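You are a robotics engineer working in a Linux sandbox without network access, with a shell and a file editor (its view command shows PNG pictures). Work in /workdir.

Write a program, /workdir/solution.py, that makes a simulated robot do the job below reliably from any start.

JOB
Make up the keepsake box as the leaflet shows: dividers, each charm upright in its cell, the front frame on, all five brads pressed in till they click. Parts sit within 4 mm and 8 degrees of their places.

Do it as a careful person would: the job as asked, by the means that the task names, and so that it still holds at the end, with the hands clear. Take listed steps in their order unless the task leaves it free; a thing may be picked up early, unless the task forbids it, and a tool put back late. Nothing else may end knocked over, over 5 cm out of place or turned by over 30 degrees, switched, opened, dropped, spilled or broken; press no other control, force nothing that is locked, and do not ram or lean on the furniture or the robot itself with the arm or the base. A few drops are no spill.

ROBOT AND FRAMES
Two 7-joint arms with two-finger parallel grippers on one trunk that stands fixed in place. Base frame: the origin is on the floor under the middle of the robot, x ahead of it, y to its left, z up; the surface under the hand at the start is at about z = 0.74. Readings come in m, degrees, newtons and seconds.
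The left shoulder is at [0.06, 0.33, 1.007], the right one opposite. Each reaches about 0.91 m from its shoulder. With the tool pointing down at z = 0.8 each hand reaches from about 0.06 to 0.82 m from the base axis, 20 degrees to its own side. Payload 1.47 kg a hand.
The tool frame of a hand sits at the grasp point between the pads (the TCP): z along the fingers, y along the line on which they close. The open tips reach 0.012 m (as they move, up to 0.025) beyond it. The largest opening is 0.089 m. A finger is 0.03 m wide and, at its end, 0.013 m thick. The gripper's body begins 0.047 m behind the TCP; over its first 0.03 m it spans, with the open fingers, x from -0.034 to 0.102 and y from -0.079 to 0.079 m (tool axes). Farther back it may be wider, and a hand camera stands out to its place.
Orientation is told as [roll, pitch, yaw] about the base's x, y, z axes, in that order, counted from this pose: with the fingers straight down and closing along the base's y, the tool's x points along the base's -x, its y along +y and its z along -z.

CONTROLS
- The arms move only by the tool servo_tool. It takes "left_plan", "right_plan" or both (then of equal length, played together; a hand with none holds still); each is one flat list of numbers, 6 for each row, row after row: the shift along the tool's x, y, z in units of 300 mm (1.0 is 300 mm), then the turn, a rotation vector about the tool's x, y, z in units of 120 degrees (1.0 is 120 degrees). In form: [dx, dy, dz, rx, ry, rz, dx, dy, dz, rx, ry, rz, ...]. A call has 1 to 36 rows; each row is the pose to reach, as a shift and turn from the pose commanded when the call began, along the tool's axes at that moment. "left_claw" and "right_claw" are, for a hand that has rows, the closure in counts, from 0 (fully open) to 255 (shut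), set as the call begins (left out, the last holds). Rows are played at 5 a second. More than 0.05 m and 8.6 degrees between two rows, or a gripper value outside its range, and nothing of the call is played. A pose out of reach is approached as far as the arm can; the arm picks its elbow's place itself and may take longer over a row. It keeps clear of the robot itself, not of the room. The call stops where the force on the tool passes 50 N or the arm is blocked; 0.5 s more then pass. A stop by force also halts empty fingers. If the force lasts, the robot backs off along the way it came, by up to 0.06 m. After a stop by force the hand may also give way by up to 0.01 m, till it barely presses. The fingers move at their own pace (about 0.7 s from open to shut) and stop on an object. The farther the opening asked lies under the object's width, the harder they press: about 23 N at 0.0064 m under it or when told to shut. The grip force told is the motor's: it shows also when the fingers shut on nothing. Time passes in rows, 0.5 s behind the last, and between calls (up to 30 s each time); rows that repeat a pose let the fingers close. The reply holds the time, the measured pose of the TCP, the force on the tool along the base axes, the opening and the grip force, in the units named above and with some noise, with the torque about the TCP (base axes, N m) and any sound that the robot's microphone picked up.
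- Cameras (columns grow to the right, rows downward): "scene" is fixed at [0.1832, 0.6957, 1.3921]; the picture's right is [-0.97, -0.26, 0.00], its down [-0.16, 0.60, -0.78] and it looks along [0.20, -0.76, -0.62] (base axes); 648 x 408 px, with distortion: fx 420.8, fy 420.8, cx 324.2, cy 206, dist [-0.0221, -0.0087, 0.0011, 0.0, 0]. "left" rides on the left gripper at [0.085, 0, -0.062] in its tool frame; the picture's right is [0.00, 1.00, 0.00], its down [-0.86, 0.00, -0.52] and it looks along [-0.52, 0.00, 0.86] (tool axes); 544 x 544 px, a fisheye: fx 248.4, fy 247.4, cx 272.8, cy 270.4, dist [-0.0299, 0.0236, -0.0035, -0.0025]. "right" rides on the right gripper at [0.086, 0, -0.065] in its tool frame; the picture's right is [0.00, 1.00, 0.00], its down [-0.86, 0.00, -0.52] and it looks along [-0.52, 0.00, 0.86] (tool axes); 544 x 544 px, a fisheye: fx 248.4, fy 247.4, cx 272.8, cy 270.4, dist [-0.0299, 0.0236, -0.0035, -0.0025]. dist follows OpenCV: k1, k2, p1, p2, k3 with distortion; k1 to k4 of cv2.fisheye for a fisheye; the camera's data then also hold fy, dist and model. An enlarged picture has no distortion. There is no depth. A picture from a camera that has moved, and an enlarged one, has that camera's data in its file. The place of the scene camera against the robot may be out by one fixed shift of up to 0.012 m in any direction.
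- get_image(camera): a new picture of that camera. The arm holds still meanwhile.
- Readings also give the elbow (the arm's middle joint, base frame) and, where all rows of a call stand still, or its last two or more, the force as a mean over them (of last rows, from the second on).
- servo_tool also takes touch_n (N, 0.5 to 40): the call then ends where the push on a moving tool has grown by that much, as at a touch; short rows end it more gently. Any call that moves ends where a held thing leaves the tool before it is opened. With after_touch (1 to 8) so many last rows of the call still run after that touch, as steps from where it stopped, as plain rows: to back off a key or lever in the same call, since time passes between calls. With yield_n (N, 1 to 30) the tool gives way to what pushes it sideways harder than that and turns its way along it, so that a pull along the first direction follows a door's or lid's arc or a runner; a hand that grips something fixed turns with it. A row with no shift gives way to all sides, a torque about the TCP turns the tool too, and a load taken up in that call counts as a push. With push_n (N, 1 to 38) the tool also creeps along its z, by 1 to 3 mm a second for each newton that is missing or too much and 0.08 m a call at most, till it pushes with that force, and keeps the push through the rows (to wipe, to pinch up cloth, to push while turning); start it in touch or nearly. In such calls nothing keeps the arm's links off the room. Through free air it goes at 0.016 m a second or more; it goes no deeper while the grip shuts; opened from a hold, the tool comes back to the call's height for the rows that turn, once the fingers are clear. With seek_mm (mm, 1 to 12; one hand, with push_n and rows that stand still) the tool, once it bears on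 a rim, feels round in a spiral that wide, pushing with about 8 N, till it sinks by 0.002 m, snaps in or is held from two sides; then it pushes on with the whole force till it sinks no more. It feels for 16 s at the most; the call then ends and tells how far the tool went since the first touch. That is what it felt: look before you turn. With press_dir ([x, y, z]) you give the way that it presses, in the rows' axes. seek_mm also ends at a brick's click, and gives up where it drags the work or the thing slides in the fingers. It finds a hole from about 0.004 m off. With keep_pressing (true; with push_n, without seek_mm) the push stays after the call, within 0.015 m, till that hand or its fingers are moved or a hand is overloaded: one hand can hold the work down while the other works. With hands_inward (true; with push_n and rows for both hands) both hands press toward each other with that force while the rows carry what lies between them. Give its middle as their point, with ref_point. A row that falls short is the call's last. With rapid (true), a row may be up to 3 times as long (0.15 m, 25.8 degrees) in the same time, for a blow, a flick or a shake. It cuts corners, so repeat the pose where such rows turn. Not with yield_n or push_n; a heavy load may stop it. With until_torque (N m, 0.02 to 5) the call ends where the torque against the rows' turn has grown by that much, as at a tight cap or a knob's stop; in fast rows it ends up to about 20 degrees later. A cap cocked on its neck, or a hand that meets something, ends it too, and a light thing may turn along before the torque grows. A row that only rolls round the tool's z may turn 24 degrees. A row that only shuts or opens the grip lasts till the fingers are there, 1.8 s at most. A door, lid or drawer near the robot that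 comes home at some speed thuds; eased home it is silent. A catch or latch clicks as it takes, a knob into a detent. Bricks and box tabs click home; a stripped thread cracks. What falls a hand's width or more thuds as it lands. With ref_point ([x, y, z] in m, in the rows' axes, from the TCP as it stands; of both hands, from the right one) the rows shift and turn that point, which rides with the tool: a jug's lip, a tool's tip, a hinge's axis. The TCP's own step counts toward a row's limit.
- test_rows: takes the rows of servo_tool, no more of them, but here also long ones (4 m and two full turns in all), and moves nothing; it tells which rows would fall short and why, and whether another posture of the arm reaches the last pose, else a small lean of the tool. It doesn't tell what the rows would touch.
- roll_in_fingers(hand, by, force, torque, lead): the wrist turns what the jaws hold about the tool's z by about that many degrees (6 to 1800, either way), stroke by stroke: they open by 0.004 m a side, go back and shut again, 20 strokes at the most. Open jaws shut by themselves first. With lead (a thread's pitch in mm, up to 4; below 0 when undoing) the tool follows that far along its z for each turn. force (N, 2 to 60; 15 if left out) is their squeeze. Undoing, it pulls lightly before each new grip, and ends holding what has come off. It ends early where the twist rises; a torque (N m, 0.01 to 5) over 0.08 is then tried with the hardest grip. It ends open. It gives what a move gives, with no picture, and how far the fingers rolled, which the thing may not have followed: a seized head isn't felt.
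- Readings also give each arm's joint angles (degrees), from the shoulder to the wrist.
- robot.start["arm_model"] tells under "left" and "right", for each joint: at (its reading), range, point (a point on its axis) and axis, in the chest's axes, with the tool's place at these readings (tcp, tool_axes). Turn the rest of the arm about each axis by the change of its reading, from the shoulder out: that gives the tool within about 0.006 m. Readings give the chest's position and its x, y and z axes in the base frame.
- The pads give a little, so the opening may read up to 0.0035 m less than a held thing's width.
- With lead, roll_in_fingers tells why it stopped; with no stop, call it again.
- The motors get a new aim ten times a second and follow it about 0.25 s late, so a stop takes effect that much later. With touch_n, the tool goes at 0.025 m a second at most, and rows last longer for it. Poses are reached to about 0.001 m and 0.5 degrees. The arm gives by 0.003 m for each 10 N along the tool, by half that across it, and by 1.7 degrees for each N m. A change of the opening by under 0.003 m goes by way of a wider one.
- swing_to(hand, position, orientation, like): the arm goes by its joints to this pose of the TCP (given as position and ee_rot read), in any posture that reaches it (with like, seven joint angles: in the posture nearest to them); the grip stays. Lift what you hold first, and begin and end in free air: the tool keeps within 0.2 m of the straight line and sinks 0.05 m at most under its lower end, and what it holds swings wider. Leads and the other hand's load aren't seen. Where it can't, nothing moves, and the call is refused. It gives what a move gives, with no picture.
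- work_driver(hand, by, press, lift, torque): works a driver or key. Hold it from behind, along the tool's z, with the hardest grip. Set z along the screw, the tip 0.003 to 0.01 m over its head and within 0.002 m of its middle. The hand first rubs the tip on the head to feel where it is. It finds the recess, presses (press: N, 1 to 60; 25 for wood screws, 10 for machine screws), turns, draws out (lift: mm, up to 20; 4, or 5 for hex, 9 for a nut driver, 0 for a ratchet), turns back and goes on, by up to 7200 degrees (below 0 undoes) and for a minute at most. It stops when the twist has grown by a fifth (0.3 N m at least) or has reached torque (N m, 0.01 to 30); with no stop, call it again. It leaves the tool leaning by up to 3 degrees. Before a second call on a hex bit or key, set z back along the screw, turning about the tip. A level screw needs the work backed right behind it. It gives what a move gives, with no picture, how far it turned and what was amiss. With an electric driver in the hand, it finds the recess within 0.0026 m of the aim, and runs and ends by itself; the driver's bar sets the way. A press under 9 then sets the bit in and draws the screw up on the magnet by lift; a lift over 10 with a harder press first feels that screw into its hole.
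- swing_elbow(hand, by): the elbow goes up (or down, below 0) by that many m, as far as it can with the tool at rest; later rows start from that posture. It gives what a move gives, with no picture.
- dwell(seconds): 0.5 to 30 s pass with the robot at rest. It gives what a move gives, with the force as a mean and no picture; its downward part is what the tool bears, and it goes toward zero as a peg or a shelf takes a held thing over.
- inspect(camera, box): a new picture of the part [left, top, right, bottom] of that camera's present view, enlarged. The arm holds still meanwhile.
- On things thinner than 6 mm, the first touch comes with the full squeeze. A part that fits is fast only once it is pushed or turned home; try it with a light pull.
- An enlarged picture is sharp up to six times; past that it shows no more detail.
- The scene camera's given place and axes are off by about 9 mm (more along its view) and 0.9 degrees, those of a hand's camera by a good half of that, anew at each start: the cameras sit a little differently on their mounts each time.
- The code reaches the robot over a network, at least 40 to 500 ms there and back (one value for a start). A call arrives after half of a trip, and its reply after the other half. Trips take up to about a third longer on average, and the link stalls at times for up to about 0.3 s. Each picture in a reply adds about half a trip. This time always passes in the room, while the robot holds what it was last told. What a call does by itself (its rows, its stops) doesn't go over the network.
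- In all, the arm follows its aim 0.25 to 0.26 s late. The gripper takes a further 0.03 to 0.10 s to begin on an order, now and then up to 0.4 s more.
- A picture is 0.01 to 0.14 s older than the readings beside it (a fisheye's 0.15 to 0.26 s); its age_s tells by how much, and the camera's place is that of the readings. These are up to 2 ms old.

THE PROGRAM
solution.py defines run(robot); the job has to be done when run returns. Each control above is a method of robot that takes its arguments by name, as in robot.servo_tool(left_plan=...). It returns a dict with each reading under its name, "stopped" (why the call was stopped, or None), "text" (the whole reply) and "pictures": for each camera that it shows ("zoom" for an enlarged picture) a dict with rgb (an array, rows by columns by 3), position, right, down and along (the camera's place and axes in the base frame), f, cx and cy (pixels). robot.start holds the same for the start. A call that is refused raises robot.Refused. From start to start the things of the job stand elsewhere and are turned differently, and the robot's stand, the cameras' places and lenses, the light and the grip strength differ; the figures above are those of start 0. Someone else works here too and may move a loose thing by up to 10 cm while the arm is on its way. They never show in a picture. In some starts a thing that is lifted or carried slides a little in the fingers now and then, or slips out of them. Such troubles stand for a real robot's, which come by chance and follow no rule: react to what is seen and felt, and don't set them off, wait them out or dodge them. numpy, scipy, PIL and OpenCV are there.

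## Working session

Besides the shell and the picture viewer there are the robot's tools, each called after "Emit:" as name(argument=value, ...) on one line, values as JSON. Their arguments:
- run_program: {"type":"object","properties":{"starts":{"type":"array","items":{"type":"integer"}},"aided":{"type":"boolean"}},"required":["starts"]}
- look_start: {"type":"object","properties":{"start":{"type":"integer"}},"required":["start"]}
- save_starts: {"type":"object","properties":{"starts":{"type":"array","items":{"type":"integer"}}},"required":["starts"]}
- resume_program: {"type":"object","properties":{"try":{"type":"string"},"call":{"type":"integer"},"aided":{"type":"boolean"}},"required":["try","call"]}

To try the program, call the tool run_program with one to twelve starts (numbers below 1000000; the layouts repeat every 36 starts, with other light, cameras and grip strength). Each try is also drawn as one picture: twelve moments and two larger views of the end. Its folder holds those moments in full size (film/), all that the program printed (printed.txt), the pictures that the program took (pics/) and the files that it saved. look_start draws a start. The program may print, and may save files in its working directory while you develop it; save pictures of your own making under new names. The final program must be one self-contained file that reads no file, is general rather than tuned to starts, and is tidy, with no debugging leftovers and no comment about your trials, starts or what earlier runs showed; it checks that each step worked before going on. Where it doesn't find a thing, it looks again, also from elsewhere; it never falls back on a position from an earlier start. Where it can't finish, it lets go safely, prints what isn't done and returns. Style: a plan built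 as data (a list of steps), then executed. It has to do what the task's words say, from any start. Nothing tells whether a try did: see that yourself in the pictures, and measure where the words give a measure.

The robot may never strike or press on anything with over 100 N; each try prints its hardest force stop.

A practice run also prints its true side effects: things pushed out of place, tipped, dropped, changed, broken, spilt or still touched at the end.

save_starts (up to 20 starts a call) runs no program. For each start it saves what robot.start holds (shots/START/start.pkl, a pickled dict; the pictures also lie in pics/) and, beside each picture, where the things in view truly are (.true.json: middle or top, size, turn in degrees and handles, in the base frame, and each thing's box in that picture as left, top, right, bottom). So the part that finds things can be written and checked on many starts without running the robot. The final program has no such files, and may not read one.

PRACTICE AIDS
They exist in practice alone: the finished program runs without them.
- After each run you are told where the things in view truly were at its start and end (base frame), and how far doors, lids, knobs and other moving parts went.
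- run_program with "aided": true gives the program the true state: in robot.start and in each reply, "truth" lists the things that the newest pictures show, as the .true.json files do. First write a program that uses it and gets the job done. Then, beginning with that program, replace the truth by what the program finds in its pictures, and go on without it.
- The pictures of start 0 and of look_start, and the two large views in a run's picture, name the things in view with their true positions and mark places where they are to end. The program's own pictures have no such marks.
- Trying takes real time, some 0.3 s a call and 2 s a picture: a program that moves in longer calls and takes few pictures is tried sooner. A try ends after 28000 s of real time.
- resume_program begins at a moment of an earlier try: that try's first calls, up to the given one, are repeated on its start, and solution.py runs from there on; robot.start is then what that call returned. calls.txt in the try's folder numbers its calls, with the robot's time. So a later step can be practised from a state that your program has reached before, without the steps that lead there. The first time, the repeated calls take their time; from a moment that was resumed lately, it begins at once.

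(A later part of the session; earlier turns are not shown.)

```bash
cd /workdir; ls; ls src dev; wc -l src/*; cat src/a_base.py src/b_camera.py
```

```text
dev
pics
runs
shots
solution.py
src
start0
view
dev:
c0.npy
c0r.npy
c0z.npy
cal1.py
cal2.py
ex1.py
ex2.py
ex3.py
ex4.py
ex5.py
ex6.py
ex7.py
exh.py
k1.py
lib0.py
mont.py
o1.py
o2.py
o3.py
o4.py
o5.py
o6.py
pk.py
sheet.py
sheet2.py
stats.py
t_box.py

src:
a_base.py
b_camera.py
c_arm.py
d_hand.py
e_shapes.py
f_vision.py
g_room.py
  116 src/a_base.py
   86 src/b_camera.py
   90 src/c_arm.py
  105 src/d_hand.py
   19 src/e_shapes.py
   94 src/f_vision.py
   67 src/g_room.py
  577 total
"""Makes up the keepsake box: dividers, charms, front frame and brads, in the leaflet's order.

Lengths are in metres. Poses are 4 x 4 matrices in the base frame. A part's own frame has its origin in the middle of
its underside (a brad's: under its head) and, once the part is in the box, the box's axes: x toward the hanger, z up.
"""
import itertools
from dataclasses import dataclass, field

import cv2
import numpy as np
from scipy.optimize import least_squares
from scipy.spatial.transform import Rotation

MM = 0.001
UP = np.array([0.0, 0.0, 1.0])


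class Trouble(Exception):
    """An action did not work out; the step that it belongs to may be tried again."""


# ---------------------------------------------------------------------------------------------------------- geometry

def pose(position=(0, 0, 0), rotation=None):
    matrix = np.eye(4)
    matrix[:3, 3] = position
    if rotation is not None:
        matrix[:3, :3] = rotation
    return matrix


def turn(axis, degrees):
    """The rotation about the named axis, as a pose."""
    return pose(rotation=Rotation.from_euler(axis, degrees, degrees=True).as_matrix())


def shift(x=0.0, y=0.0, z=0.0):
    return pose((x, y, z))


def nudge(vector):
    """The pose for a shift and a rotation vector (radians)."""
    return pose(vector[:3], Rotation.from_rotvec(vector[3:6]).as_matrix())


def inverse(matrix):
    return pose(-matrix[:3, :3].T @ matrix[:3, 3], matrix[:3, :3].T)


def apply(matrix, points):
    return np.asarray(points, float) @ matrix[:3, :3].T + matrix[:3, 3]


def unit(vectors):
    vectors = np.asarray(vectors, float)
    return vectors / np.maximum(np.linalg.norm(vectors, axis=-1, keepdims=True), 1e-12)


def gap(first, second):
    """How far two poses are apart: metres and degrees."""
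    angle = Rotation.from_matrix(first[:3, :3].T @ second[:3, :3]).magnitude()
    return np.linalg.norm(first[:3, 3] - second[:3, 3]), np.degrees(angle)


def lean(matrix):
    """The angle in degrees between a pose's z axis and the vertical."""
    return np.degrees(np.arccos(np.clip(matrix[2, 2], -1, 1)))


def heading(matrix):
    return np.degrees(np.arctan2(matrix[1, 0] - matrix[0, 1], matrix[0, 0] + matrix[1, 1]))


def between(first, second, share):
    rotation = Rotation.from_matrix(first[:3, :3].T @ second[:3, :3]).as_rotvec()
    return pose(first[:3, 3] + share * (second[:3, 3] - first[:3, 3]),
                first[:3, :3] @ Rotation.from_rotvec(share * rotation).as_matrix())


def raised(matrix, height):
    return shift(z=height) @ matrix


@dataclass
class Block:
    """A cuboid: the pose of its middle and its half sizes."""
    pose: np.ndarray
    half: np.ndarray

    def moved(self, matrix):
        return Block(matrix @ self.pose, self.half)

    def corners(self):
        return apply(self.pose, np.array(list(itertools.product((-1, 1), repeat=3))) * self.half)

    def distance(self, points):
        """The signed distance of points from the surface."""
        excess = np.abs((points - self.pose[:3, 3]) @ self.pose[:3, :3]) - self.half
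        return np.linalg.norm(np.maximum(excess, 0), axis=-1) + np.minimum(excess.max(axis=-1), 0)

    def hides(self, points, eye, margin=0.0):
        """Whether the cuboid, grown by the margin, lies between each point and the eye."""
        start = (points - self.pose[:3, 3]) @ self.pose[:3, :3]
        way = (eye - points) @ self.pose[:3, :3]
        way = np.where(np.abs(way) < 1e-9, 1e-9, way)
        near, far = (-self.half - margin - start) / way, (self.half + margin - start) / way
        enter, leave = np.minimum(near, far).max(axis=-1), np.maximum(near, far).min(axis=-1)
        return (enter < leave) & (leave > 0) & (enter < 1)


def block(x, y, z):
    """The cuboid with these ranges, given in millimetres."""
    ranges = np.sort(np.array([x, y, z], float), axis=1) * MM
    return Block(pose(ranges.mean(axis=1)), (ranges[:, 1] - ranges[:, 0]) / 2)


# ----------------------------------------------------------------------------------------------------------- pictures

class View:
    """A picture with its camera. The mount is the correction of the camera's given pose."""

    def __init__(self, picture, mount=None, tool=None, blockers=()):
        self.picture, self.tool, self.blockers = picture, tool, list(blockers)
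        self.rgb = np.ascontiguousarray(picture["rgb"])
        axes = np.array([picture["right"], picture["down"], picture["along"]], float).T
        self.given = pose(picture["position"], Rotation.from_matrix(axes).as_matrix())
        self.focal = np.array([picture["f"], picture.get("fy", picture["f"])])
        self.centre = np.array([picture["cx"], picture["cy"]])
        self.fisheye = picture.get("model") == "fisheye"
        self.dist = picture.get("dist")
        self.size = np.array(self.rgb.shape[1::-1])
        self.remount(np.eye(4) if mount is None else mount)

    def remount(self, mount):
        self.pose = self.given @ mount
        self.eye = self.pose[:3, 3]

    def _bend(self, angle):
        return 1 + sum(k * angle ** (2 * n + 2) for n, k in enumerate(self.dist))

    def project(self, points):
        local = (np.asarray(points, float) - self.eye) @ self.pose[:3, :3]
        side, depth = local[..., :2], local[..., 2:]
        if self.fisheye:
            radius = np.maximum(np.linalg.norm(side, axis=-1, keepdims=True), 1e-12)
            angle = np.arctan2(radius, depth)
            flat = side / radius * angle * self._bend(np.minimum(angle, 1.4))
        else:
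            flat = side / np.maximum(depth, 1e-3)
        return flat * self.focal + self.centre

    def rays(self, pixels):
        flat = (np.asarray(pixels, float) - self.centre) / self.focal
        if self.fisheye:
            bent = angle = np.maximum(np.linalg.norm(flat, axis=-1, keepdims=True), 1e-12)
            for _ in range(6):
                angle = bent / self._bend(np.minimum(angle, 1.4))
            local = np.concatenate([flat / bent * np.sin(angle), np.cos(angle)], axis=-1)
        else:
            local = np.concatenate([flat, np.ones_like(flat[..., :1])], axis=-1)
        return unit(local) @ self.pose[:3, :3].T

    def on_level(self, pixels, height):
        """Where the pixels' rays meet the level plane at that height."""
        rays = self.rays(pixels)
        return self.eye + rays * (height - self.eye[2]) / np.minimum(rays[..., 2:], -1e-6)

    def shows(self, points, border=4):
        """Whether the points lie in the picture and are not behind the hand."""
        points = np.asarray(points, float)
        pixels = self.project(points)
        seen = ((pixels >= border) & (pixels < self.size - 1 - border)).all(axis=-1)
        if self.fisheye:
            seen &= np.linalg.norm(pixels - self.centre, axis=-1) < self.size.min() / 2 - 8 - border
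        for blocker in self.blockers:
            seen &= ~blocker.hides(points, self.eye)
        return seen

    def sample(self, pixels, image=None):
        """The image's values at an (n, m, 2) array of pixels."""
        image = self.rgb if image is None else image
        return cv2.remap(image, np.asarray(pixels, np.float32), None, cv2.INTER_LINEAR,
                         borderMode=cv2.BORDER_REPLICATE)


class Chart:
    """A true-to-scale grid on the xy plane of a pose. Rows run against x and columns against y."""

    def __init__(self, plane, half, step):
        self.plane, self.step = plane, step
        self.reach = np.round(np.broadcast_to(half, 2) / step).astype(int)
        self.shape = tuple(2 * self.reach + 1)
        self.points = self.point(np.stack(np.indices(self.shape), axis=-1))

    def point(self, cells):
        flat = (self.reach - np.asarray(cells, float)) * self.step
        return apply(self.plane, np.concatenate([flat, np.zeros_like(flat[..., :1])], axis=-1))

    def draw(self, view, image=None):
        return view.sample(view.project(self.points), image).astype(np.float32)
```

```bash
cd /workdir; cat src/c_arm.py src/d_hand.py
```

```text
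# --------------------------------------------------------------------------------------------------------------- arms

TOOL_DOWN = np.diag([-1.0, 1.0, -1.0, 1.0])
CAMERA = np.array([0.085, 0.0, -0.062])
CAMERA_AIM = unit([-0.52, 0.0, 0.86])
WIDEST = 0.089
OPENINGS = np.array([0.0, 7.7, 18.7, 32.8, 46.9, 68.2, 88.8]) * MM
CLAW_COUNTS = np.array([251, 230, 200, 160, 120, 60, 0])
TIP_REACH = np.array([25.0, 25.2, 25.3, 24.7, 23.4, 19.4, 12.2]) * MM


def tip_reach(opening):
    """How far the fingertips reach beyond the TCP."""
    return float(np.interp(opening, OPENINGS, TIP_REACH))


def hand_blocks(opening):
    """The fingers, their links and the gripper's body, in the tool frame."""
    inner, tip = opening / 2 / MM, tip_reach(opening) / MM
    blocks = [block((-34, 34), (-60, 60), (-150, -47))]
    for side in (-1, 1):
        blocks.append(block((-15, 15), (side * inner, side * (inner + 13)), (tip - 40, tip)))
        blocks.append(block((-19, 19), (side * inner, side * (inner + 35)), (-70, tip - 36)))
    return blocks


def hand_balls(opening):
    """Balls (x, y, z, radius in the tool frame) that enclose the hand, its camera and the wrist."""
    inner, tip = opening / 2 / MM, tip_reach(opening) / MM
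    balls = [(0, 0, -z, 50) for z in (100, 150, 200, 250)]
    balls += [(85, 0, -64, 24), (62, 0, -95, 22), (40, 0, -125, 22), (-50, 0, -135, 30)]
    for side in (-1, 1):
        balls += [(x, side * (inner + y), tip - z, 0.5) for x in (-14.5, -7, 0, 7, 14.5) for y in (0.5, 6.5, 12.5)
                  for z in (0.5, 7, 14, 26)]
        balls += [(0, side * (inner + 15), tip - 52, 20), (0, side * 48, -78, 32)]
    return np.array(balls) * MM


class Kinematics:
    """An arm's joints, for many postures at once."""

    def __init__(self, model, chest):
        self.zero, self.limits = np.radians(model["at"]), np.radians(model["range"])
        self.points = apply(chest, model["point"])
        self.axes = unit(model["axis"]) @ chest[:3, :3].T
        self.tool = chest @ pose(model["tcp"], Rotation.from_matrix(np.array(model["tool_axes"]).T).as_matrix())
        self.shoulder = self.points[0]

    def forward(self, joints):
        """The tool's poses, and each joint's point and axis."""
        chain = np.tile(np.eye(4), (len(joints), 1, 1))
        points, axes = [], []
        for point, axis, angle in zip(self.points, self.axes, (joints - self.zero).T):
            points.append(chain[:, :3, :3] @ point + chain[:, :3, 3])
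            axes.append(chain[:, :3, :3] @ axis)
            link = np.tile(np.eye(4), (len(joints), 1, 1))
            link[:, :3, :3] = Rotation.from_rotvec(angle[:, None] * axis).as_matrix()
            link[:, :3, 3] = point - link[:, :3, :3] @ point
            chain = chain @ link
        return chain @ self.tool, np.stack(points, axis=1), np.stack(axes, axis=1)

    def solve(self, targets):
        """Elbow-up postures for the tool poses, and how many degrees each keeps from a limit (below 0: no reach)."""
        targets = np.asarray(targets)
        wrist = targets[:, :3, 3] - 0.25 * targets[:, :3, 2] - self.shoulder
        joints = np.tile(np.radians([0.0, 10, 0, 115, 0, 55, 0]), (len(targets), 1))
        joints[:, 0] = np.arctan2(wrist[:, 1], wrist[:, 0]) * self.axes[0, 2]
        tool, _, axes = self.forward(joints)
        joints[:, 6] = np.arctan2((np.cross(tool[:, :3, 0], targets[:, :3, 0]) * axes[:, 6]).sum(axis=1),
                                  (tool[:, :3, 0] * targets[:, :3, 0]).sum(axis=1))
        ease = np.array([1, 1, 0.05, 1, 0.5, 1, 1])
        for _ in range(40):
            tool, points, axes = self.forward(joints)
            twist = Rotation.from_matrix(targets[:, :3, :3] @ tool[:, :3, :3].transpose(0, 2, 1)).as_rotvec()
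            error = np.concatenate([targets[:, :3, 3] - tool[:, :3, 3], 0.3 * twist], axis=1)
            reached = np.linalg.norm(error, axis=1) < 0.5 * MM
            if reached.all():
                break
            slopes = np.concatenate([np.cross(axes, tool[:, None, :3, 3] - points), 0.3 * axes], axis=2)
            weighted = slopes * ease[:, None]
            system = weighted.transpose(0, 2, 1) @ slopes + 2e-4 * np.eye(6)
            step = (weighted @ np.linalg.solve(system, error[..., None]))[..., 0]
            joints += step * np.minimum(1, 0.35 / np.maximum(np.abs(step).max(axis=1, keepdims=True), 1e-9))
        joints[:, 6] = (joints[:, 6] + np.pi) % (2 * np.pi) - np.pi
        room = np.degrees(np.minimum(joints - self.limits[:, 0], self.limits[:, 1] - joints))
        room[:, 3] = np.minimum(room[:, 3], np.degrees(joints[:, 3]) - 35)
        room[:, 4] = 80 - np.degrees(np.abs(joints[:, 4]))
        return joints, np.where(reached, room.min(axis=1), -1.0)


class Hand:
    """One arm with its gripper and camera. All hands share one dict of the newest readings."""

    def __init__(self, robot, name, readings):
        self.robot, self.name, self.readings = robot, name, readings
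        chest = pose(readings["chest position"], Rotation.from_matrix(np.array(readings["chest axes"]).T).as_matrix())
        self.arm = Kinematics(readings["arm_model"][name], chest)
        self.mount = np.eye(4)
        self.aim = self.tool
        self.claw = 0

    def read(self, what):
        return self.readings[f"{self.name}_{what}"]

    @property
    def tool(self):
        return pose(self.read("position")) @ turn("xyz", self.read("ee_rot")) @ TOOL_DOWN

    @property
    def joints(self):
        return np.radians(self.read("joint angles"))

    @property
    def opening(self):
        return self.read("width")

    def call(self, control, **arguments):
        try:
            reply = getattr(self.robot, control)(**arguments)
        except self.robot.Refused as refusal:
            raise Trouble(f"{control} was refused: {refusal}") from None
        self.readings.update(reply)
        return reply

    def play(self, poses, **options):
        """Goes through the poses, a row for each. Gives the last reply; its "stopped" tells of a stop."""
        for first in range(0, len(poses), 36):
            plan = []
            for target in poses[first:first + 36]:
                step = inverse(self.aim) @ target
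                plan += [*(step[:3, 3] / 0.3), *(Rotation.from_matrix(step[:3, :3]).as_rotvec(degrees=True) / 120)]
            reply = self.call("servo_tool", **{f"{self.name}_plan": [float(value) for value in plan],
                                               f"{self.name}_claw": self.claw}, **options)
            self.aim = self._commanded(poses[first:first + 36], reply["stopped"], "push_n" in options)
            if reply["stopped"]:
                break
        return reply

    def _commanded(self, poses, stopped, pushed):
        """The pose that the controller holds after a call, from which the next rows count."""
        aim, tool = poses[-1].copy(), self.tool
        if stopped:
            stretch = [between(a, b, share) for a, b in zip([self.aim, *poses], poses) for share in np.linspace(0, 1, 21)]
            aim = min(stretch, key=lambda option: np.linalg.norm(option[:3, 3] - tool[:3, 3]))
        elif pushed:
            aim[2, 3] = tool[2, 3]
        distance, angle = gap(aim, tool)
        return aim if distance < 6 * MM and angle < 2.5 else tool

    def rows_to(self, target, pace=0.03, start=None):
        start = self.aim if start is None else start
        distance, angle = gap(start, target)
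        count = int(max(1, np.ceil(distance / pace), np.ceil(angle / 7)))
        return [between(start, target, (row + 1) / count) for row in range(count)]

    def glide(self, target, pace=0.03, **options):
        """Goes to the pose on a straight line, by the pace each row."""
        return self.play(self.rows_to(target, pace) + [target], **options)

    def swing(self, target, joints):
        angles = Rotation.from_matrix((target @ TOOL_DOWN)[:3, :3]).as_euler("xyz", degrees=True)
        reply = self.call("swing_to", hand=self.name, position=target[:3, 3].tolist(), orientation=angles.tolist(),
                          like=np.degrees(joints).tolist())
        self.aim = self.tool if reply["stopped"] else target
        return reply

    def set_opening(self, opening):
        """Sets the opening that the fingers take with the next rows."""
        self.claw = 255 if opening <= 0 else int(round(np.interp(opening, OPENINGS, CLAW_COUNTS)))

    def grip(self, opening, rows=3):
        self.set_opening(opening)
        return self.play([self.aim] * rows)

    def _view(self, picture):
        tool = self.tool
        return View(picture, self.mount, tool, [solid.moved(tool) for solid in hand_blocks(self.opening)])

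    def look(self):
        return self._view(self.call("get_image", camera=self.name)["pictures"][self.name])

    def look_closely(self, points):
        """An enlarged picture of the part of the view that holds the points."""
        lens = self.robot.start["pictures"][self.name]
        start_tool = pose(self.robot.start[f"{self.name}_position"]) @ turn(
            "xyz", self.robot.start[f"{self.name}_ee_rot"]) @ TOOL_DOWN
        wide = View(lens, self.mount)
        pixels = wide.project(apply(start_tool @ inverse(self.tool), points))
        low, high = pixels.min(axis=0), pixels.max(axis=0)
        half = np.clip((high - low).max() / 2 + 8, 45, 170)
        middle = np.clip((low + high) / 2, half + 20, wide.size - half - 20)
        box = [int(value) for value in (*(middle - half), *(middle + half))]
        return self._view(self.call("inspect", camera=self.name, box=box)["pictures"]["zoom"])
```

```bash
cd /workdir; cat src/e_shapes.py src/f_vision.py src/g_room.py; cat dev/t_box.py dev/sheet2.py dev/exh.py dev/pk.py dev/mont.py
```

```text
# -------------------------------------------------------------------------------------------------------------- the kit

BOX_TOP, BOX_FLOOR, SLOT_TOP = 21 * MM, 5 * MM, 19 * MM
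BOX_HALF = np.array([88.8, 100.8]) * MM
CELL_PITCH = np.array([48.9, 56.9]) * MM
HOLES = np.array([(81.8, 0), (81.8, 93.8), (81.8, -93.8), (-81.8, 93.8), (-81.8, -93.8)]) * MM
BOX_HOLES = np.column_stack([HOLES, np.full(5, BOX_TOP)])


def ring(outer, inner, z):
    """Four bars round a window; the half sizes and heights are in millimetres."""
    (x, y), (u, v) = outer, inner
    return [block((u, x), (-y, y), z), block((-u, -x), (-y, y), z), block((-u, u), (v, y), z), block((-u, u), (-v, -y), z)]


BOX_BLOCKS = ring(BOX_HALF / MM, (74.8, 86.8), (0, 21)) + ring((74.8, 86.8), (70.8, 82.8), (0, 19)) + [
    block((-75, 75), (-87, 87), (0, 5))]


# ------------------------------------------------------------------------------------------------------------- seeing

def brightness(rgb):
    return np.log(rgb.astype(np.float32).mean(axis=-1) + 6)


def spot_box(view, height):
    """The rough pose of the box: a pale oblong on the dark mat. Gives the pose and how well it matches."""
    chart = Chart(shift(view.eye[0] + 0.12, view.eye[1], height + BOX_TOP), 0.42, 3 * MM)
    seen = view.shows(chart.points)
    image = chart.draw(view, brightness(view.rgb))
    image = np.where(seen, image, np.median(image[seen])).astype(np.float32)
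    patch = Chart(np.eye(4), 0.14, chart.step)
    best = (-1, None)
    for angle in range(-88, 90, 4):
        excess = (np.abs(apply(turn("z", -angle), patch.points)[..., :2]) - BOX_HALF).max(axis=-1)
        model = np.where(excess < 0, 1, 0).astype(np.float32)
        used = ((excess > -0.05) & (excess < 0.022)).astype(np.float32)
        score = np.nan_to_num(cv2.matchTemplate(image, model, cv2.TM_CCOEFF_NORMED, mask=used), posinf=0, neginf=0)
        score *= seen[patch.reach[0]:-patch.reach[0], patch.reach[1]:-patch.reach[1]]
        cell = np.unravel_index(score.argmax(), score.shape)
        if score[cell] > best[0]:
            best = (score[cell], shift(*chart.point(np.array(cell) + patch.reach)[:2], height) @ turn("z", angle))
    return best[1], best[0]


def hole_centre(view, plane, radius):
    """The pixel of the middle of a dark hole near the plane's origin, or None."""
    chart = Chart(plane, radius + 4 * MM, 0.2 * MM)
    if not view.shows(chart.points[::10, ::10]).all():
        return None
    image = chart.draw(view).mean(axis=-1)
    cells = np.stack(np.indices(chart.shape), axis=-1)
    middle = chart.reach.astype(float)
    for _ in range(5):
        distance = np.linalg.norm(cells - middle, axis=-1) * chart.step
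        wood = np.median(image[(distance > radius + 1.2 * MM) & (distance < radius + 2.4 * MM)])
        dark = np.percentile(image[distance < radius], 30)
        if dark > 0.8 * wood:
            return None
        weight = np.clip(((wood - image) / (wood - dark) - 0.25) / 0.4, 0, 1) * (distance < radius + 1.4 * MM)
        middle = (weight[..., None] * cells).sum(axis=(0, 1)) / weight.sum()
    found_radius = np.sqrt(weight.sum() / np.pi) * chart.step
    return view.project(chart.point(middle)) if 0.7 * radius < found_radius < 1.4 * radius else None


def spot_holes(view, guess, holes, radius, slack):
    """Finds a pattern of holes up to the slack from where the guess puts it. Gives {index: pixel}."""
    plane = guess @ shift(z=holes[0, 2])
    chart = Chart(plane, np.abs(holes[:, :2]).max() * 1.2 + slack + 0.01, 0.6 * MM)
    image = chart.draw(view, brightness(view.rgb))
    size = 2 * int(radius / chart.step * 1.7) + 1
    closed = cv2.morphologyEx(image, cv2.MORPH_CLOSE, cv2.getStructuringElement(cv2.MORPH_ELLIPSE, (size, size)))
    spots = cv2.GaussianBlur(np.minimum(closed - image, 0.6), (0, 0), radius / chart.step * 0.6)
    spots = np.maximum(spots - cv2.blur(spots, (2 * size, 2 * size)), 0) * view.shows(chart.points)
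    loose = cv2.dilate(spots, np.ones((3, 3), np.uint8))
    span = int(slack / chart.step)
    give = min(1.0, slack / 0.02)
    best = (-1, None)
    for scale, angle in itertools.product(1 + give * np.linspace(-0.09, 0.09, 13), give * np.linspace(-6, 6, 13)):
        cells = np.round(chart.reach - scale * apply(turn("z", angle), holes)[:, :2] / chart.step).astype(int)
        total = sum(np.sqrt(loose[row - span:row + span + 1, column - span:column + span + 1]) for row, column in cells)
        offset = np.unravel_index(total.argmax(), total.shape)
        if total[offset] > best[0]:
            best = (total[offset], cells + offset - span)
    found = {index: hole_centre(view, pose(chart.point(cell), plane[:3, :3]), radius) for index, cell in enumerate(best[1])}
    return {index: pixel for index, pixel in found.items() if pixel is not None}


def fit_holes(sightings, guess, holes, doubt, mounted=False):
    """The pose of a pattern of holes from (view, {index: pixel}) pairs; with mounted, the camera's mount as well.

    Gives the pose, the mount and the typical misfit in metres."""
    first_mount = inverse(sightings[0][0].given) @ sightings[0][0].pose
    doubt = np.array([*doubt, *([0.012] * 3 + [0.02] * 3 if mounted else [])])

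    def misfit(change):
        points = apply(guess @ nudge(change[:6] * doubt[:6]), holes)
        errors = []
        for view, found in sightings:
            if mounted:
                view.remount(first_mount @ nudge(change[6:] * doubt[6:]))
            for index, pixel in found.items():
                metres_a_pixel = np.linalg.norm(points[index] - view.eye) / view.focal[0]
                errors += list((view.project(points[index]) - pixel) * metres_a_pixel / (0.15 * MM))
        return np.array([*errors, *change])

    rough = least_squares(misfit, np.zeros(len(doubt))).x
    change = least_squares(misfit, rough, loss="cauchy", f_scale=3).x
    errors = misfit(change)[:-len(doubt)]
    mount = inverse(sightings[0][0].given) @ sightings[0][0].pose
    return guess @ nudge(change[:6] * doubt[:6]), mount, np.percentile(np.abs(errors), 75) * 0.15 * MM


# ----------------------------------------------------------------------------------------------------- getting about

def furniture(box):
    """The table, the mat, the wall and the leaflet behind the box, with room to spare."""
    leaflet = block((0, 60), (-195, 255), (0, 305)).moved(shift(0.132, 0, -0.009) @ turn("y", 28))
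    solids = [block((-240, 360), (-1500, 600), (-60, -9)), block((-211, 112), (-360, 362), (-9, 0)),
              block((350, 500), (-1500, 1500), (-60, 1500)), leaflet]
    return [solid.moved(box) for solid in solids]


def clearance(tools, balls, obstacles):
    """For each tool pose, the least distance of the balls that ride on it from the obstacles."""
    tools = np.asarray(tools)
    centres = np.einsum("nij,bj->nbi", tools[:, :3, :3], balls[:, :3]) + tools[:, None, :3, 3]
    least = np.full(len(tools), 1.0)
    for obstacle in obstacles:
        near = obstacle.distance(tools[:, :3, 3]) < np.minimum(least, 0.05) + 0.32
        if near.any():
            least[near] = np.minimum(least[near], (obstacle.distance(centres[near]) - balls[:, 3]).min(axis=1))
    return least


def attitudes(tilts, yaw_step=30):
    """Orientations of the tool: pointing down, leant by the tilts in all directions, and turned all round."""
    leans = [turn("z", way) @ turn("y", tilt) @ turn("z", -way)
             for tilt in tilts for way in (range(0, 360, 45) if tilt else [0])]
    return [tilt @ turn("z", yaw) @ TOOL_DOWN for tilt in leans for yaw in range(0, 360, yaw_step)]


def aimed_at(point, attitude, distance):
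    """The tool pose from which the camera looks straight at the point."""
    return pose(point - attitude[:3, :3] @ (CAMERA + CAMERA_AIM * distance), attitude[:3, :3])


def route(arm, start, goal, balls, obstacles, margin):
    """Rows that lead from one tool pose to another, in reach and clear of the obstacles; None if there are none."""
    ends, _ = arm.solve([start, goal])
    shares = np.linspace(0, 1, 41)
    poses = arm.forward(ends[0] + shares[:, None] * (ends[1] - ends[0]))[0]
    for end, weight in ((start, 1 - shares), (goal, shares)):
        error = Rotation.from_matrix(end[:3, :3] @ poses[int(weight[-1]) * 40, :3, :3].T).as_rotvec()
        poses[:, :3, :3] = Rotation.from_rotvec(weight[:, None] * error).as_matrix() @ poses[:, :3, :3]
    flat = np.array([start[:2, 3], goal[:2, 3]]) - arm.shoulder[:2]
    radius = np.interp(shares, (0, 1), np.linalg.norm(flat, axis=1))
    bearing = np.interp(shares, (0, 1), np.arctan2(flat[:, 1], flat[:, 0]))
    height = np.interp(shares, (0, 1), (start[2, 3], goal[2, 3]))
    bulge = np.minimum(1, 5 * np.minimum(shares, 1 - shares))
    at_ends = clearance([start, goal], balls, obstacles)
    needed = np.minimum(margin, np.interp(shares, (0, 0.15, 0.85, 1), (at_ends[0], margin, margin, at_ends[1])) - 1 * MM)
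    detours = itertools.product((0, 0.03, 0.07, 0.12, 0.2, -0.04, -0.1), (0, 0.015, 0.04, 0.08, 0.15))
    for inward, lift in sorted(detours, key=lambda detour: abs(detour[0]) + 3 * detour[1]):
        poses[:, 0, 3] = arm.shoulder[0] + (radius - inward * bulge) * np.cos(bearing)
        poses[:, 1, 3] = arm.shoulder[1] + (radius - inward * bulge) * np.sin(bearing)
        poses[:, 2, 3] = height + lift * bulge
        if (clearance(poses, balls, obstacles) >= needed).all() and (arm.solve(poses[3:-3:2])[1] > 0).all():
            return paced(poses)
    return None


def paced(poses, pace=0.038, turn_pace=7.8):
    """The same way in rows of even effort."""
    steps = [gap(a, b) for a, b in zip(poses, poses[1:])]
    effort = np.concatenate([[0], np.cumsum([max(distance / pace, angle / turn_pace, 1e-6) for distance, angle in steps])])
    places = np.interp(np.linspace(0, effort[-1], int(effort[-1]) + 2)[1:], effort, np.arange(len(poses)))
    return [between(poses[int(place)], poses[min(int(place) + 1, len(poses) - 1)], place % 1) for place in places]


import pickle,time,sys
exec(''.join(open(f'src/{n}.py').read() for n in ['a_base','b_camera','c_arm','d_hand','e_shapes','f_vision','g_room']))
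sys.path.insert(0,'dev')
from sheet2 import truth,org
np.set_printoptions(precision=4,suppress=True,linewidth=150)
class Fake: pass
for s in range(36):
    d=pickle.load(open(f'shots/{s}/start.pkl','rb')); o=org(truth(s)); r=Fake(); r.start=d
    out=[]
    for h in ['left','right']:
        H=Hand(r,h,dict(d)); v=H._view(d['pictures'][h]); t=time.time()
        b,sc=spot_box(v,0.749); out.append(f"{h} {np.round((b[:2,3]-o[:2]-[0.4385,0.005])*1000)} {heading(b):.0f} {sc:.2f}")
        if h=='left': out.append(str(sorted(spot_holes(v,b,BOX_HOLES,2.3*MM,0.02))))
    print(s,*out,'%.1fs'%(time.time()-t))
import pickle,numpy as np,cv2,sys,json
sys.path.insert(0,'dev')
from lib0 import *
def truth(s):
    th={}
    for c in ['scene','left','right']:
        for t in json.load(open(f'shots/{s}/pics/000_{c}.true.json'))['things']:
            th[(t['name'],tuple(t['centre']))]=t
    return list(th.values())
def org(T):
    ld=[t for t in T if t['name']=='long divider']
    return np.array([max(t['centre'][0] for t in ld)-0.299,ld[0]['centre'][1]+0.23,0])
def ortho(p,x0,x1,y0,y1,z,res):
    xs=np.arange(x1,x0,-res); ys=np.arange(y1,y0,-res)
    X,Y=np.meshgrid(xs,ys,indexing='ij')
    uv=proj(p,np.stack([X.ravel(),Y.ravel(),np.full(X.size,z)],1)).reshape(*X.shape,2).astype(np.float32)
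    return cv2.remap(p['rgb'],uv[...,0],uv[...,1],cv2.INTER_CUBIC)
if __name__=='__main__':
    ims=[]
    for s in range(36):
        d=pickle.load(open(f'shots/{s}/start.pkl','rb')); o=org(truth(s))
        im=ortho(d['pictures']['left'],o[0]+0.19,o[0]+0.43,o[1]+0.04,o[1]+0.46,0.765,0.0013).copy()
        cv2.putText(im,str(s),(5,25),0,0.8,(255,0,0),2)
        ims.append(im[:184,:322])
    S=np.vstack([np.hstack(ims[i:i+5]+[ims[0]*0]*(5-len(ims[i:i+5]))) for i in range(0,36,5)])
    cv2.imwrite('view/a.png',S[...,::-1])
import pickle
np.set_printoptions(precision=4,suppress=True,linewidth=150)
def save(v,name):
    pickle.dump(dict(v.picture,tool=v.tool,mount=inverse(v.given)@v.pose),open(name+'.pkl','wb'))
def T(x,y,z,yaw=0,tilt=0): return pose([x,y,z])@turn('z',yaw)@turn('y',tilt)@TOOL_DOWN
def go(h,t):
    q,m=h.arm.solve([t]); return h.swing(t,q[0])
def say(h,tag,rep=None):
    print(tag,h.read('position'),h.read('ee_rot'),'w',h.opening,'F',h.read('ft_force'),'T',h.read('wrist_torque'),'g',h.read('gripper_force'),'|',rep['text'].split('time:')[0][:400] if rep else '', [ (k,v) for k,v in (rep or {}).items() if 'sound' in k])
def tr(rep,name):
    print('   truth',[(t['centre'],t['yaw'],t['tilt'],t['foot_top_z']) for t in rep['truth'] if t['name']==name])
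import sys,pickle,cv2,subprocess
# pk.py dir cols scale names...
d=sys.argv[1]; fs=[]
for k,n in enumerate(sys.argv[4:]):
    cv2.imwrite(f'view/t{k}.png',pickle.load(open(f'{d}/{n}.pkl','rb'))['rgb'][::-1,::-1,::-1]); fs.append(f'view/t{k}.png')
subprocess.run(['python3','dev/mont.py','view/a.png',sys.argv[2],sys.argv[3],*fs])
import sys,cv2,numpy as np
# usage: mont.py out cols scale files...   (prefix r: to rotate 180)
out,cols,sc=sys.argv[1],int(sys.argv[2]),float(sys.argv[3])
ims=[]
for f in sys.argv[4:]:
    r=f.startswith('r:')
    im=cv2.imread(f[2:] if r else f)
    if r: im=im[::-1,::-1]
    ims.append(cv2.resize(im,None,fx=sc,fy=sc,interpolation=cv2.INTER_CUBIC if sc>=1 else cv2.INTER_AREA))
H=max(i.shape[0] for i in ims);W=max(i.shape[1] for i in ims)
rows=(len(ims)+cols-1)//cols
S=np.zeros((H*rows,W*cols,3),np.uint8)
for k,i in enumerate(ims): S[k//cols*H:k//cols*H+i.shape[0],k%cols*W:k%cols*W+i.shape[1]]=i
cv2.imwrite(out,S)
```

```bash
cd /workdir; python3 dev/mont.py view/a.png 3 1 r:shots/0/pics/000_left.png r:shots/0/pics/000_right.png r:shots/14/pics/000_left.png r:shots/14/pics/000_right.png r:shots/5/pics/000_left.png r:shots/35/pics/000_left.png; ls shots/0/pics; cat shots/0/pics/000_left.true.json | head -c 3000; ls runs; ls runs/*/ | head -120
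```

```text
000_left.json
000_left.png
000_left.true.json
000_right.json
000_right.png
000_right.true.json
000_scene.json
000_scene.png
000_scene.true.json
{"time_s": 0.0, "things": [{"name": "long divider", "centre": [0.299, -0.23, 0.756], "size": [0.173, 0.005, 0.014], "yaw": -90.0, "tilt": 0, "foot_top_z": [0.749, 0.763], "box": [95, 144, 176, 163]}, {"name": "long divider", "centre": [0.257, -0.23, 0.756], "size": [0.173, 0.005, 0.014], "yaw": -90.0, "tilt": 0, "foot_top_z": [0.749, 0.763], "box": [91, 119, 174, 143]}, {"name": "short divider", "centre": [0.299, 0.005, 0.756], "size": [0.149, 0.005, 0.014], "yaw": -90.0, "tilt": 180, "foot_top_z": [0.749, 0.763], "box": [214, 138, 307, 142]}, {"name": "short divider", "centre": [0.257, 0.005, 0.756], "size": [0.149, 0.005, 0.014], "yaw": -90.0, "tilt": 180, "foot_top_z": [0.749, 0.763], "box": [213, 112, 308, 118]}, {"name": "blue snowflake mount", "centre": [0.657, -0.338, 0.753], "size": [0.05, 0.042, 0.026], "yaw": -46.0, "tilt": 0, "foot_top_z": [0.74, 0.766], "box": [121, 293, 141, 316]}, {"name": "yellow balloon mount", "centre": [0.365, -0.155, 0.762], "size": [0.05, 0.042, 0.026], "yaw": -90.0, "tilt": 0, "foot_top_z": [0.749, 0.775], "box": [156, 168, 188, 194]}, {"name": "green bird mount", "centre": [0.496, -0.438, 0.753], "size": [0.05, 0.042, 0.026], "yaw": 26.0, "tilt": 0, "foot_top_z": [0.74, 0.766], "box": [72, 236, 93, 260]}, {"name": "pink cat mount", "centre": [0.279, -0.363, 0.76], "size": [0.05, 0.042, 0.026], "yaw": 101.0, "tilt": 17, "foot_top_z": [0.74, 0.78], "box": [66, 139, 96, 172]}, {"name": "red heart mount", "centre": [0.583, -0.25, 0.758], "size": [0.05, 0.042, 0.026], "yaw": 154.0, "tilt": 10, "foot_top_z": [0.74, 0.776], "box": [141, 269, 161, 292]}, {"name": "cream birdcage mount",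 "centre": [0.447, -0.326, 0.762], "size": [0.05, 0.042, 0.026], "yaw": -92.0, "tilt": 0, "foot_top_z": [0.749, 0.775], "box": [96, 217, 120, 239]}, {"name": "teal key mount", "centre": [0.385, -0.431, 0.753], "size": [0.05, 0.042, 0.026], "yaw": 43.0, "tilt": 0, "foot_top_z": [0.74, 0.766], "box": [60, 189, 84, 221]}, {"name": "purple flower mount", "centre": [0.505, -0.142, 0.762], "size": [0.05, 0.042, 0.026], "yaw": 170.0, "tilt": 0, "foot_top_z": [0.749, 0.775], "box": [178, 236, 199, 263]}, {"name": "orange camera mount", "centre": [0.359, -0.234, 0.762], "size": [0.05, 0.042, 0.026], "yaw": 76.0, "tilt": 0, "foot_top_z": [0.749, 0.775], "box": [121, 167, 149, 198]}, {"name": "front frame", "centre": [0.443, 0.248, 0.757], "size": [0.211, 0.187, 0.016], "yaw": -90.0, "tilt": 0, "foot_top_z": [0.749, 0.765], "box": [327, 169, 449, 268]}, {"name": "brass brad", "centre": [0.281, 0.34, 0.766], "size": [0.018, 0.018, 0.03], "yaw": -90.0, "tilt": 0, "foot_top_z": [0.751, 0.781], "box": [439, 144, 452, 157]}, {"name": "brass brad", "centre": [0.281, 0.293, 0.766], "size": [0.018, 0.018, 0.03], "yaw": -90.0, "tilt": 0, "foot_top_z": [0.751, 0.781], "box": [419, 139, 433, 152]}]}002_start1
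004_start0
005_start0
005_start14
005_start31
006_start0
007_start0
008_start0
009_start0
010_start0
runs/002_start1/:
pics

runs/004_start0/:
box.pkl
boxz.pkl
br.pkl
brz.pkl
calls.txt
film
film.png
fr.pkl
frz.pkl
ld.pkl
leaf.pkl
leafz.pkl
pics
printed.txt
sd.pkl
sdz.pkl
solution.py

runs/005_start0/:
br.pkl
brz.pkl
calls.txt
film
film.png
leaf.pkl
pics
printed.txt
solution.py
z0.pkl
z1.pkl
z2.pkl
z3.pkl
z4.pkl
z5.pkl
z6.pkl

runs/005_start14/:
br.pkl
brz.pkl
calls.txt
film
film.png
leaf.pkl
pics
printed.txt
solution.py
z0.pkl
z1.pkl
z2.pkl
z3.pkl
z4.pkl
z5.pkl
z6.pkl

runs/005_start31/:
br.pkl
brz.pkl
calls.txt
film
film.png
leaf.pkl
pics
printed.txt
solution.py
z0.pkl
z1.pkl
z2.pkl
z3.pkl
z4.pkl
z5.pkl
z6.pkl

runs/006_start0/:
br0.pkl
br0z.pkl
br1.pkl
br1z.pkl
br2.pkl
br2z.pkl
br3.pkl
br3z.pkl
calls.txt
ch0a.pkl
ch0az.pkl
ch0b.pkl
ch0bz.pkl
ch1a.pkl
ch1az.pkl
ch1b.pkl
ch1bz.pkl
cl0.pkl
cl0z.pkl
cl1.pkl
cl1z.pkl
cl2.pkl
cl2z.pkl
cl3.pkl
cl3z.pkl
cl4.pkl
cl4z.pkl
cl5.pkl
cl5z.pkl
cl6.pkl
cl6z.pkl
cr0.pkl
cr0z.pkl
cr1.pkl
cr1z.pkl
cr2.pkl
cr2z.pkl
cr3.pkl
cr3z.pkl
cr4.pkl
cr4z.pkl
cr5.pkl
cr5z.pkl
```

View /workdir/view/a.png

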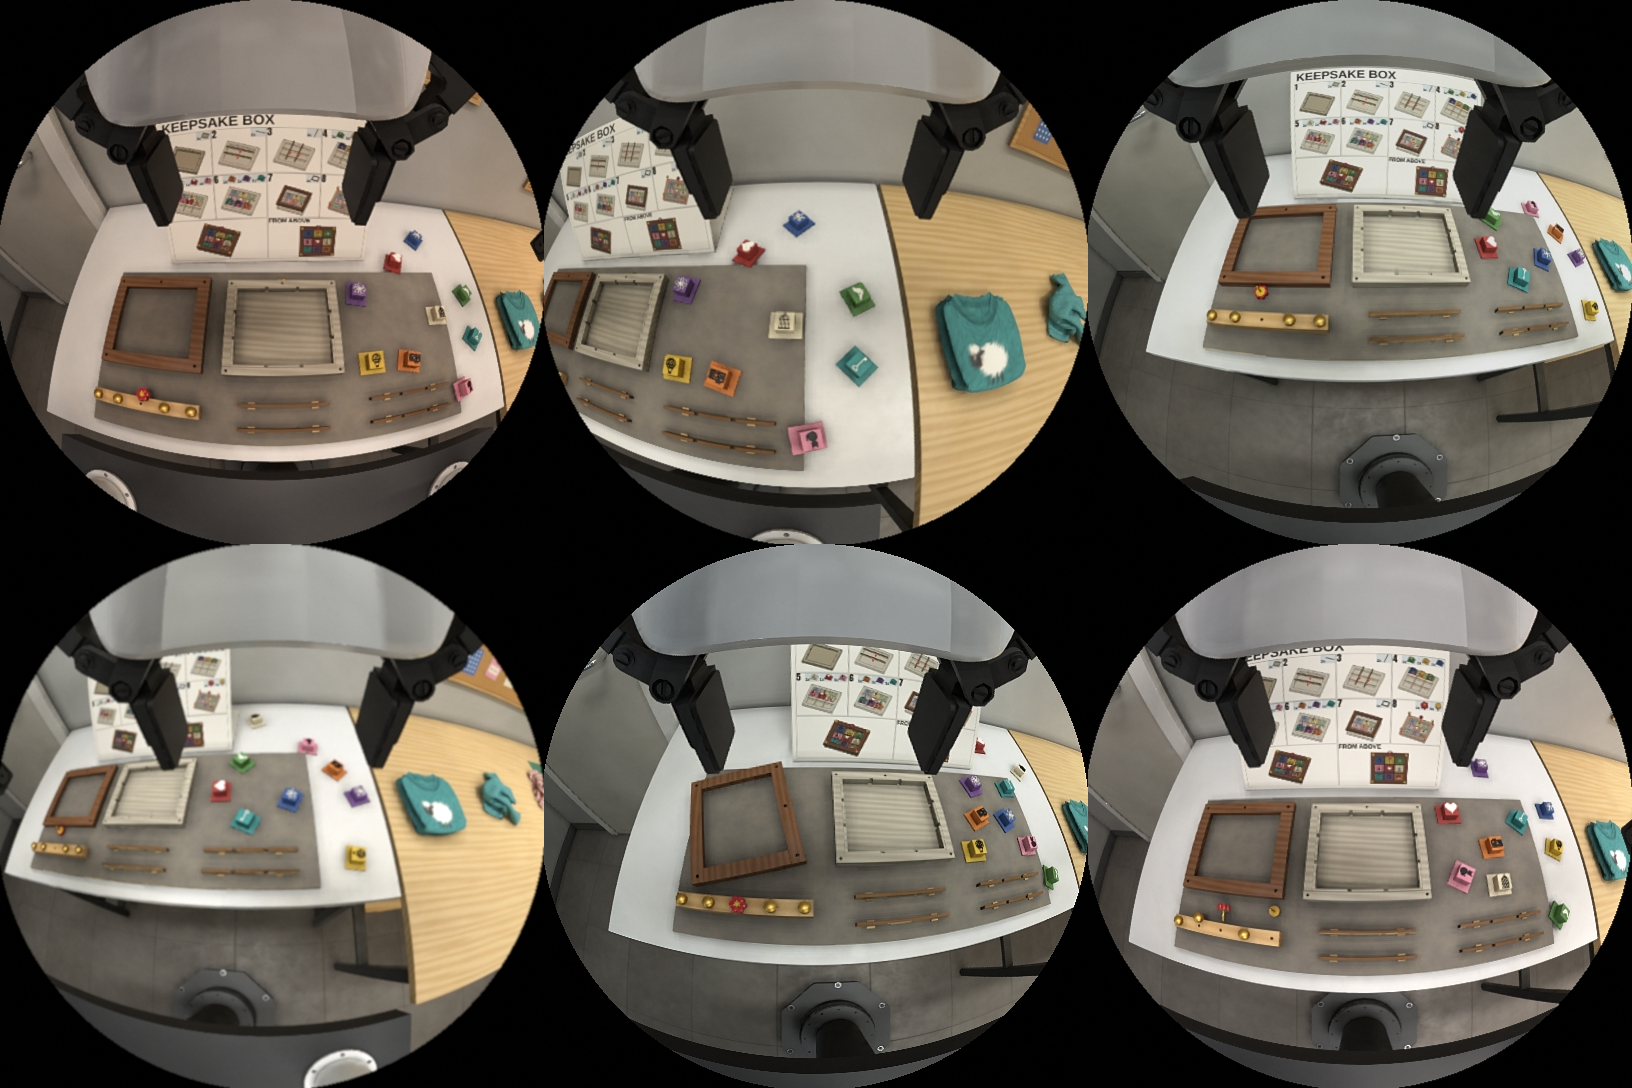

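```bash
cd /workdir; ls runs/006_start0 runs/005_start14| grep pkl | tr '\n' ' '; python3 dev/pk.py runs/006_start0 4 0.75 ch0a ch0az ch0b ch0bz ch1a ch1az ch1b ch1bz br0 br0z br1z br2z; python3 - <<'E'
import pickle
p=pickle.load(open('/workdir/runs/006_start0/ch0az.pkl','rb'))
print({k:(v.shape if hasattr(v,'shape') else v) for k,v in p.items()})
E
```

```text
br.pkl brz.pkl leaf.pkl z0.pkl z1.pkl z2.pkl z3.pkl z4.pkl z5.pkl z6.pkl br0.pkl br0z.pkl br1.pkl br1z.pkl br2.pkl br2z.pkl br3.pkl br3z.pkl ch0a.pkl ch0az.pkl ch0b.pkl ch0bz.pkl ch1a.pkl ch1az.pkl ch1b.pkl ch1bz.pkl cl0.pkl cl0z.pkl cl1.pkl cl1z.pkl cl2.pkl cl2z.pkl cl3.pkl cl3z.pkl cl4.pkl cl4z.pkl cl5.pkl cl5z.pkl cl6.pkl cl6z.pkl cr0.pkl cr0z.pkl cr1.pkl cr1z.pkl cr2.pkl cr2z.pkl cr3.pkl cr3z.pkl cr4.pkl cr4z.pkl cr5.pkl cr5z.pkl fing0.pkl fing120.pkl fing160.pkl fing200.pkl fing230.pkl fing255.pkl fing60.pkl fr0.pkl fr0z.pkl fr1.pkl fr1z.pkl ld.pkl ldz.pkl sd.pkl {'position': (3,), 'right': (3,), 'down': (3,), 'along': (3,), 'f': 823.8, 'cx': 916.0, 'cy': 543.8, 'age_s': 0.21, 'rgb': (544, 544, 3), 'truth': None, 'tcp': (3,), 'R': (3, 3)}
```

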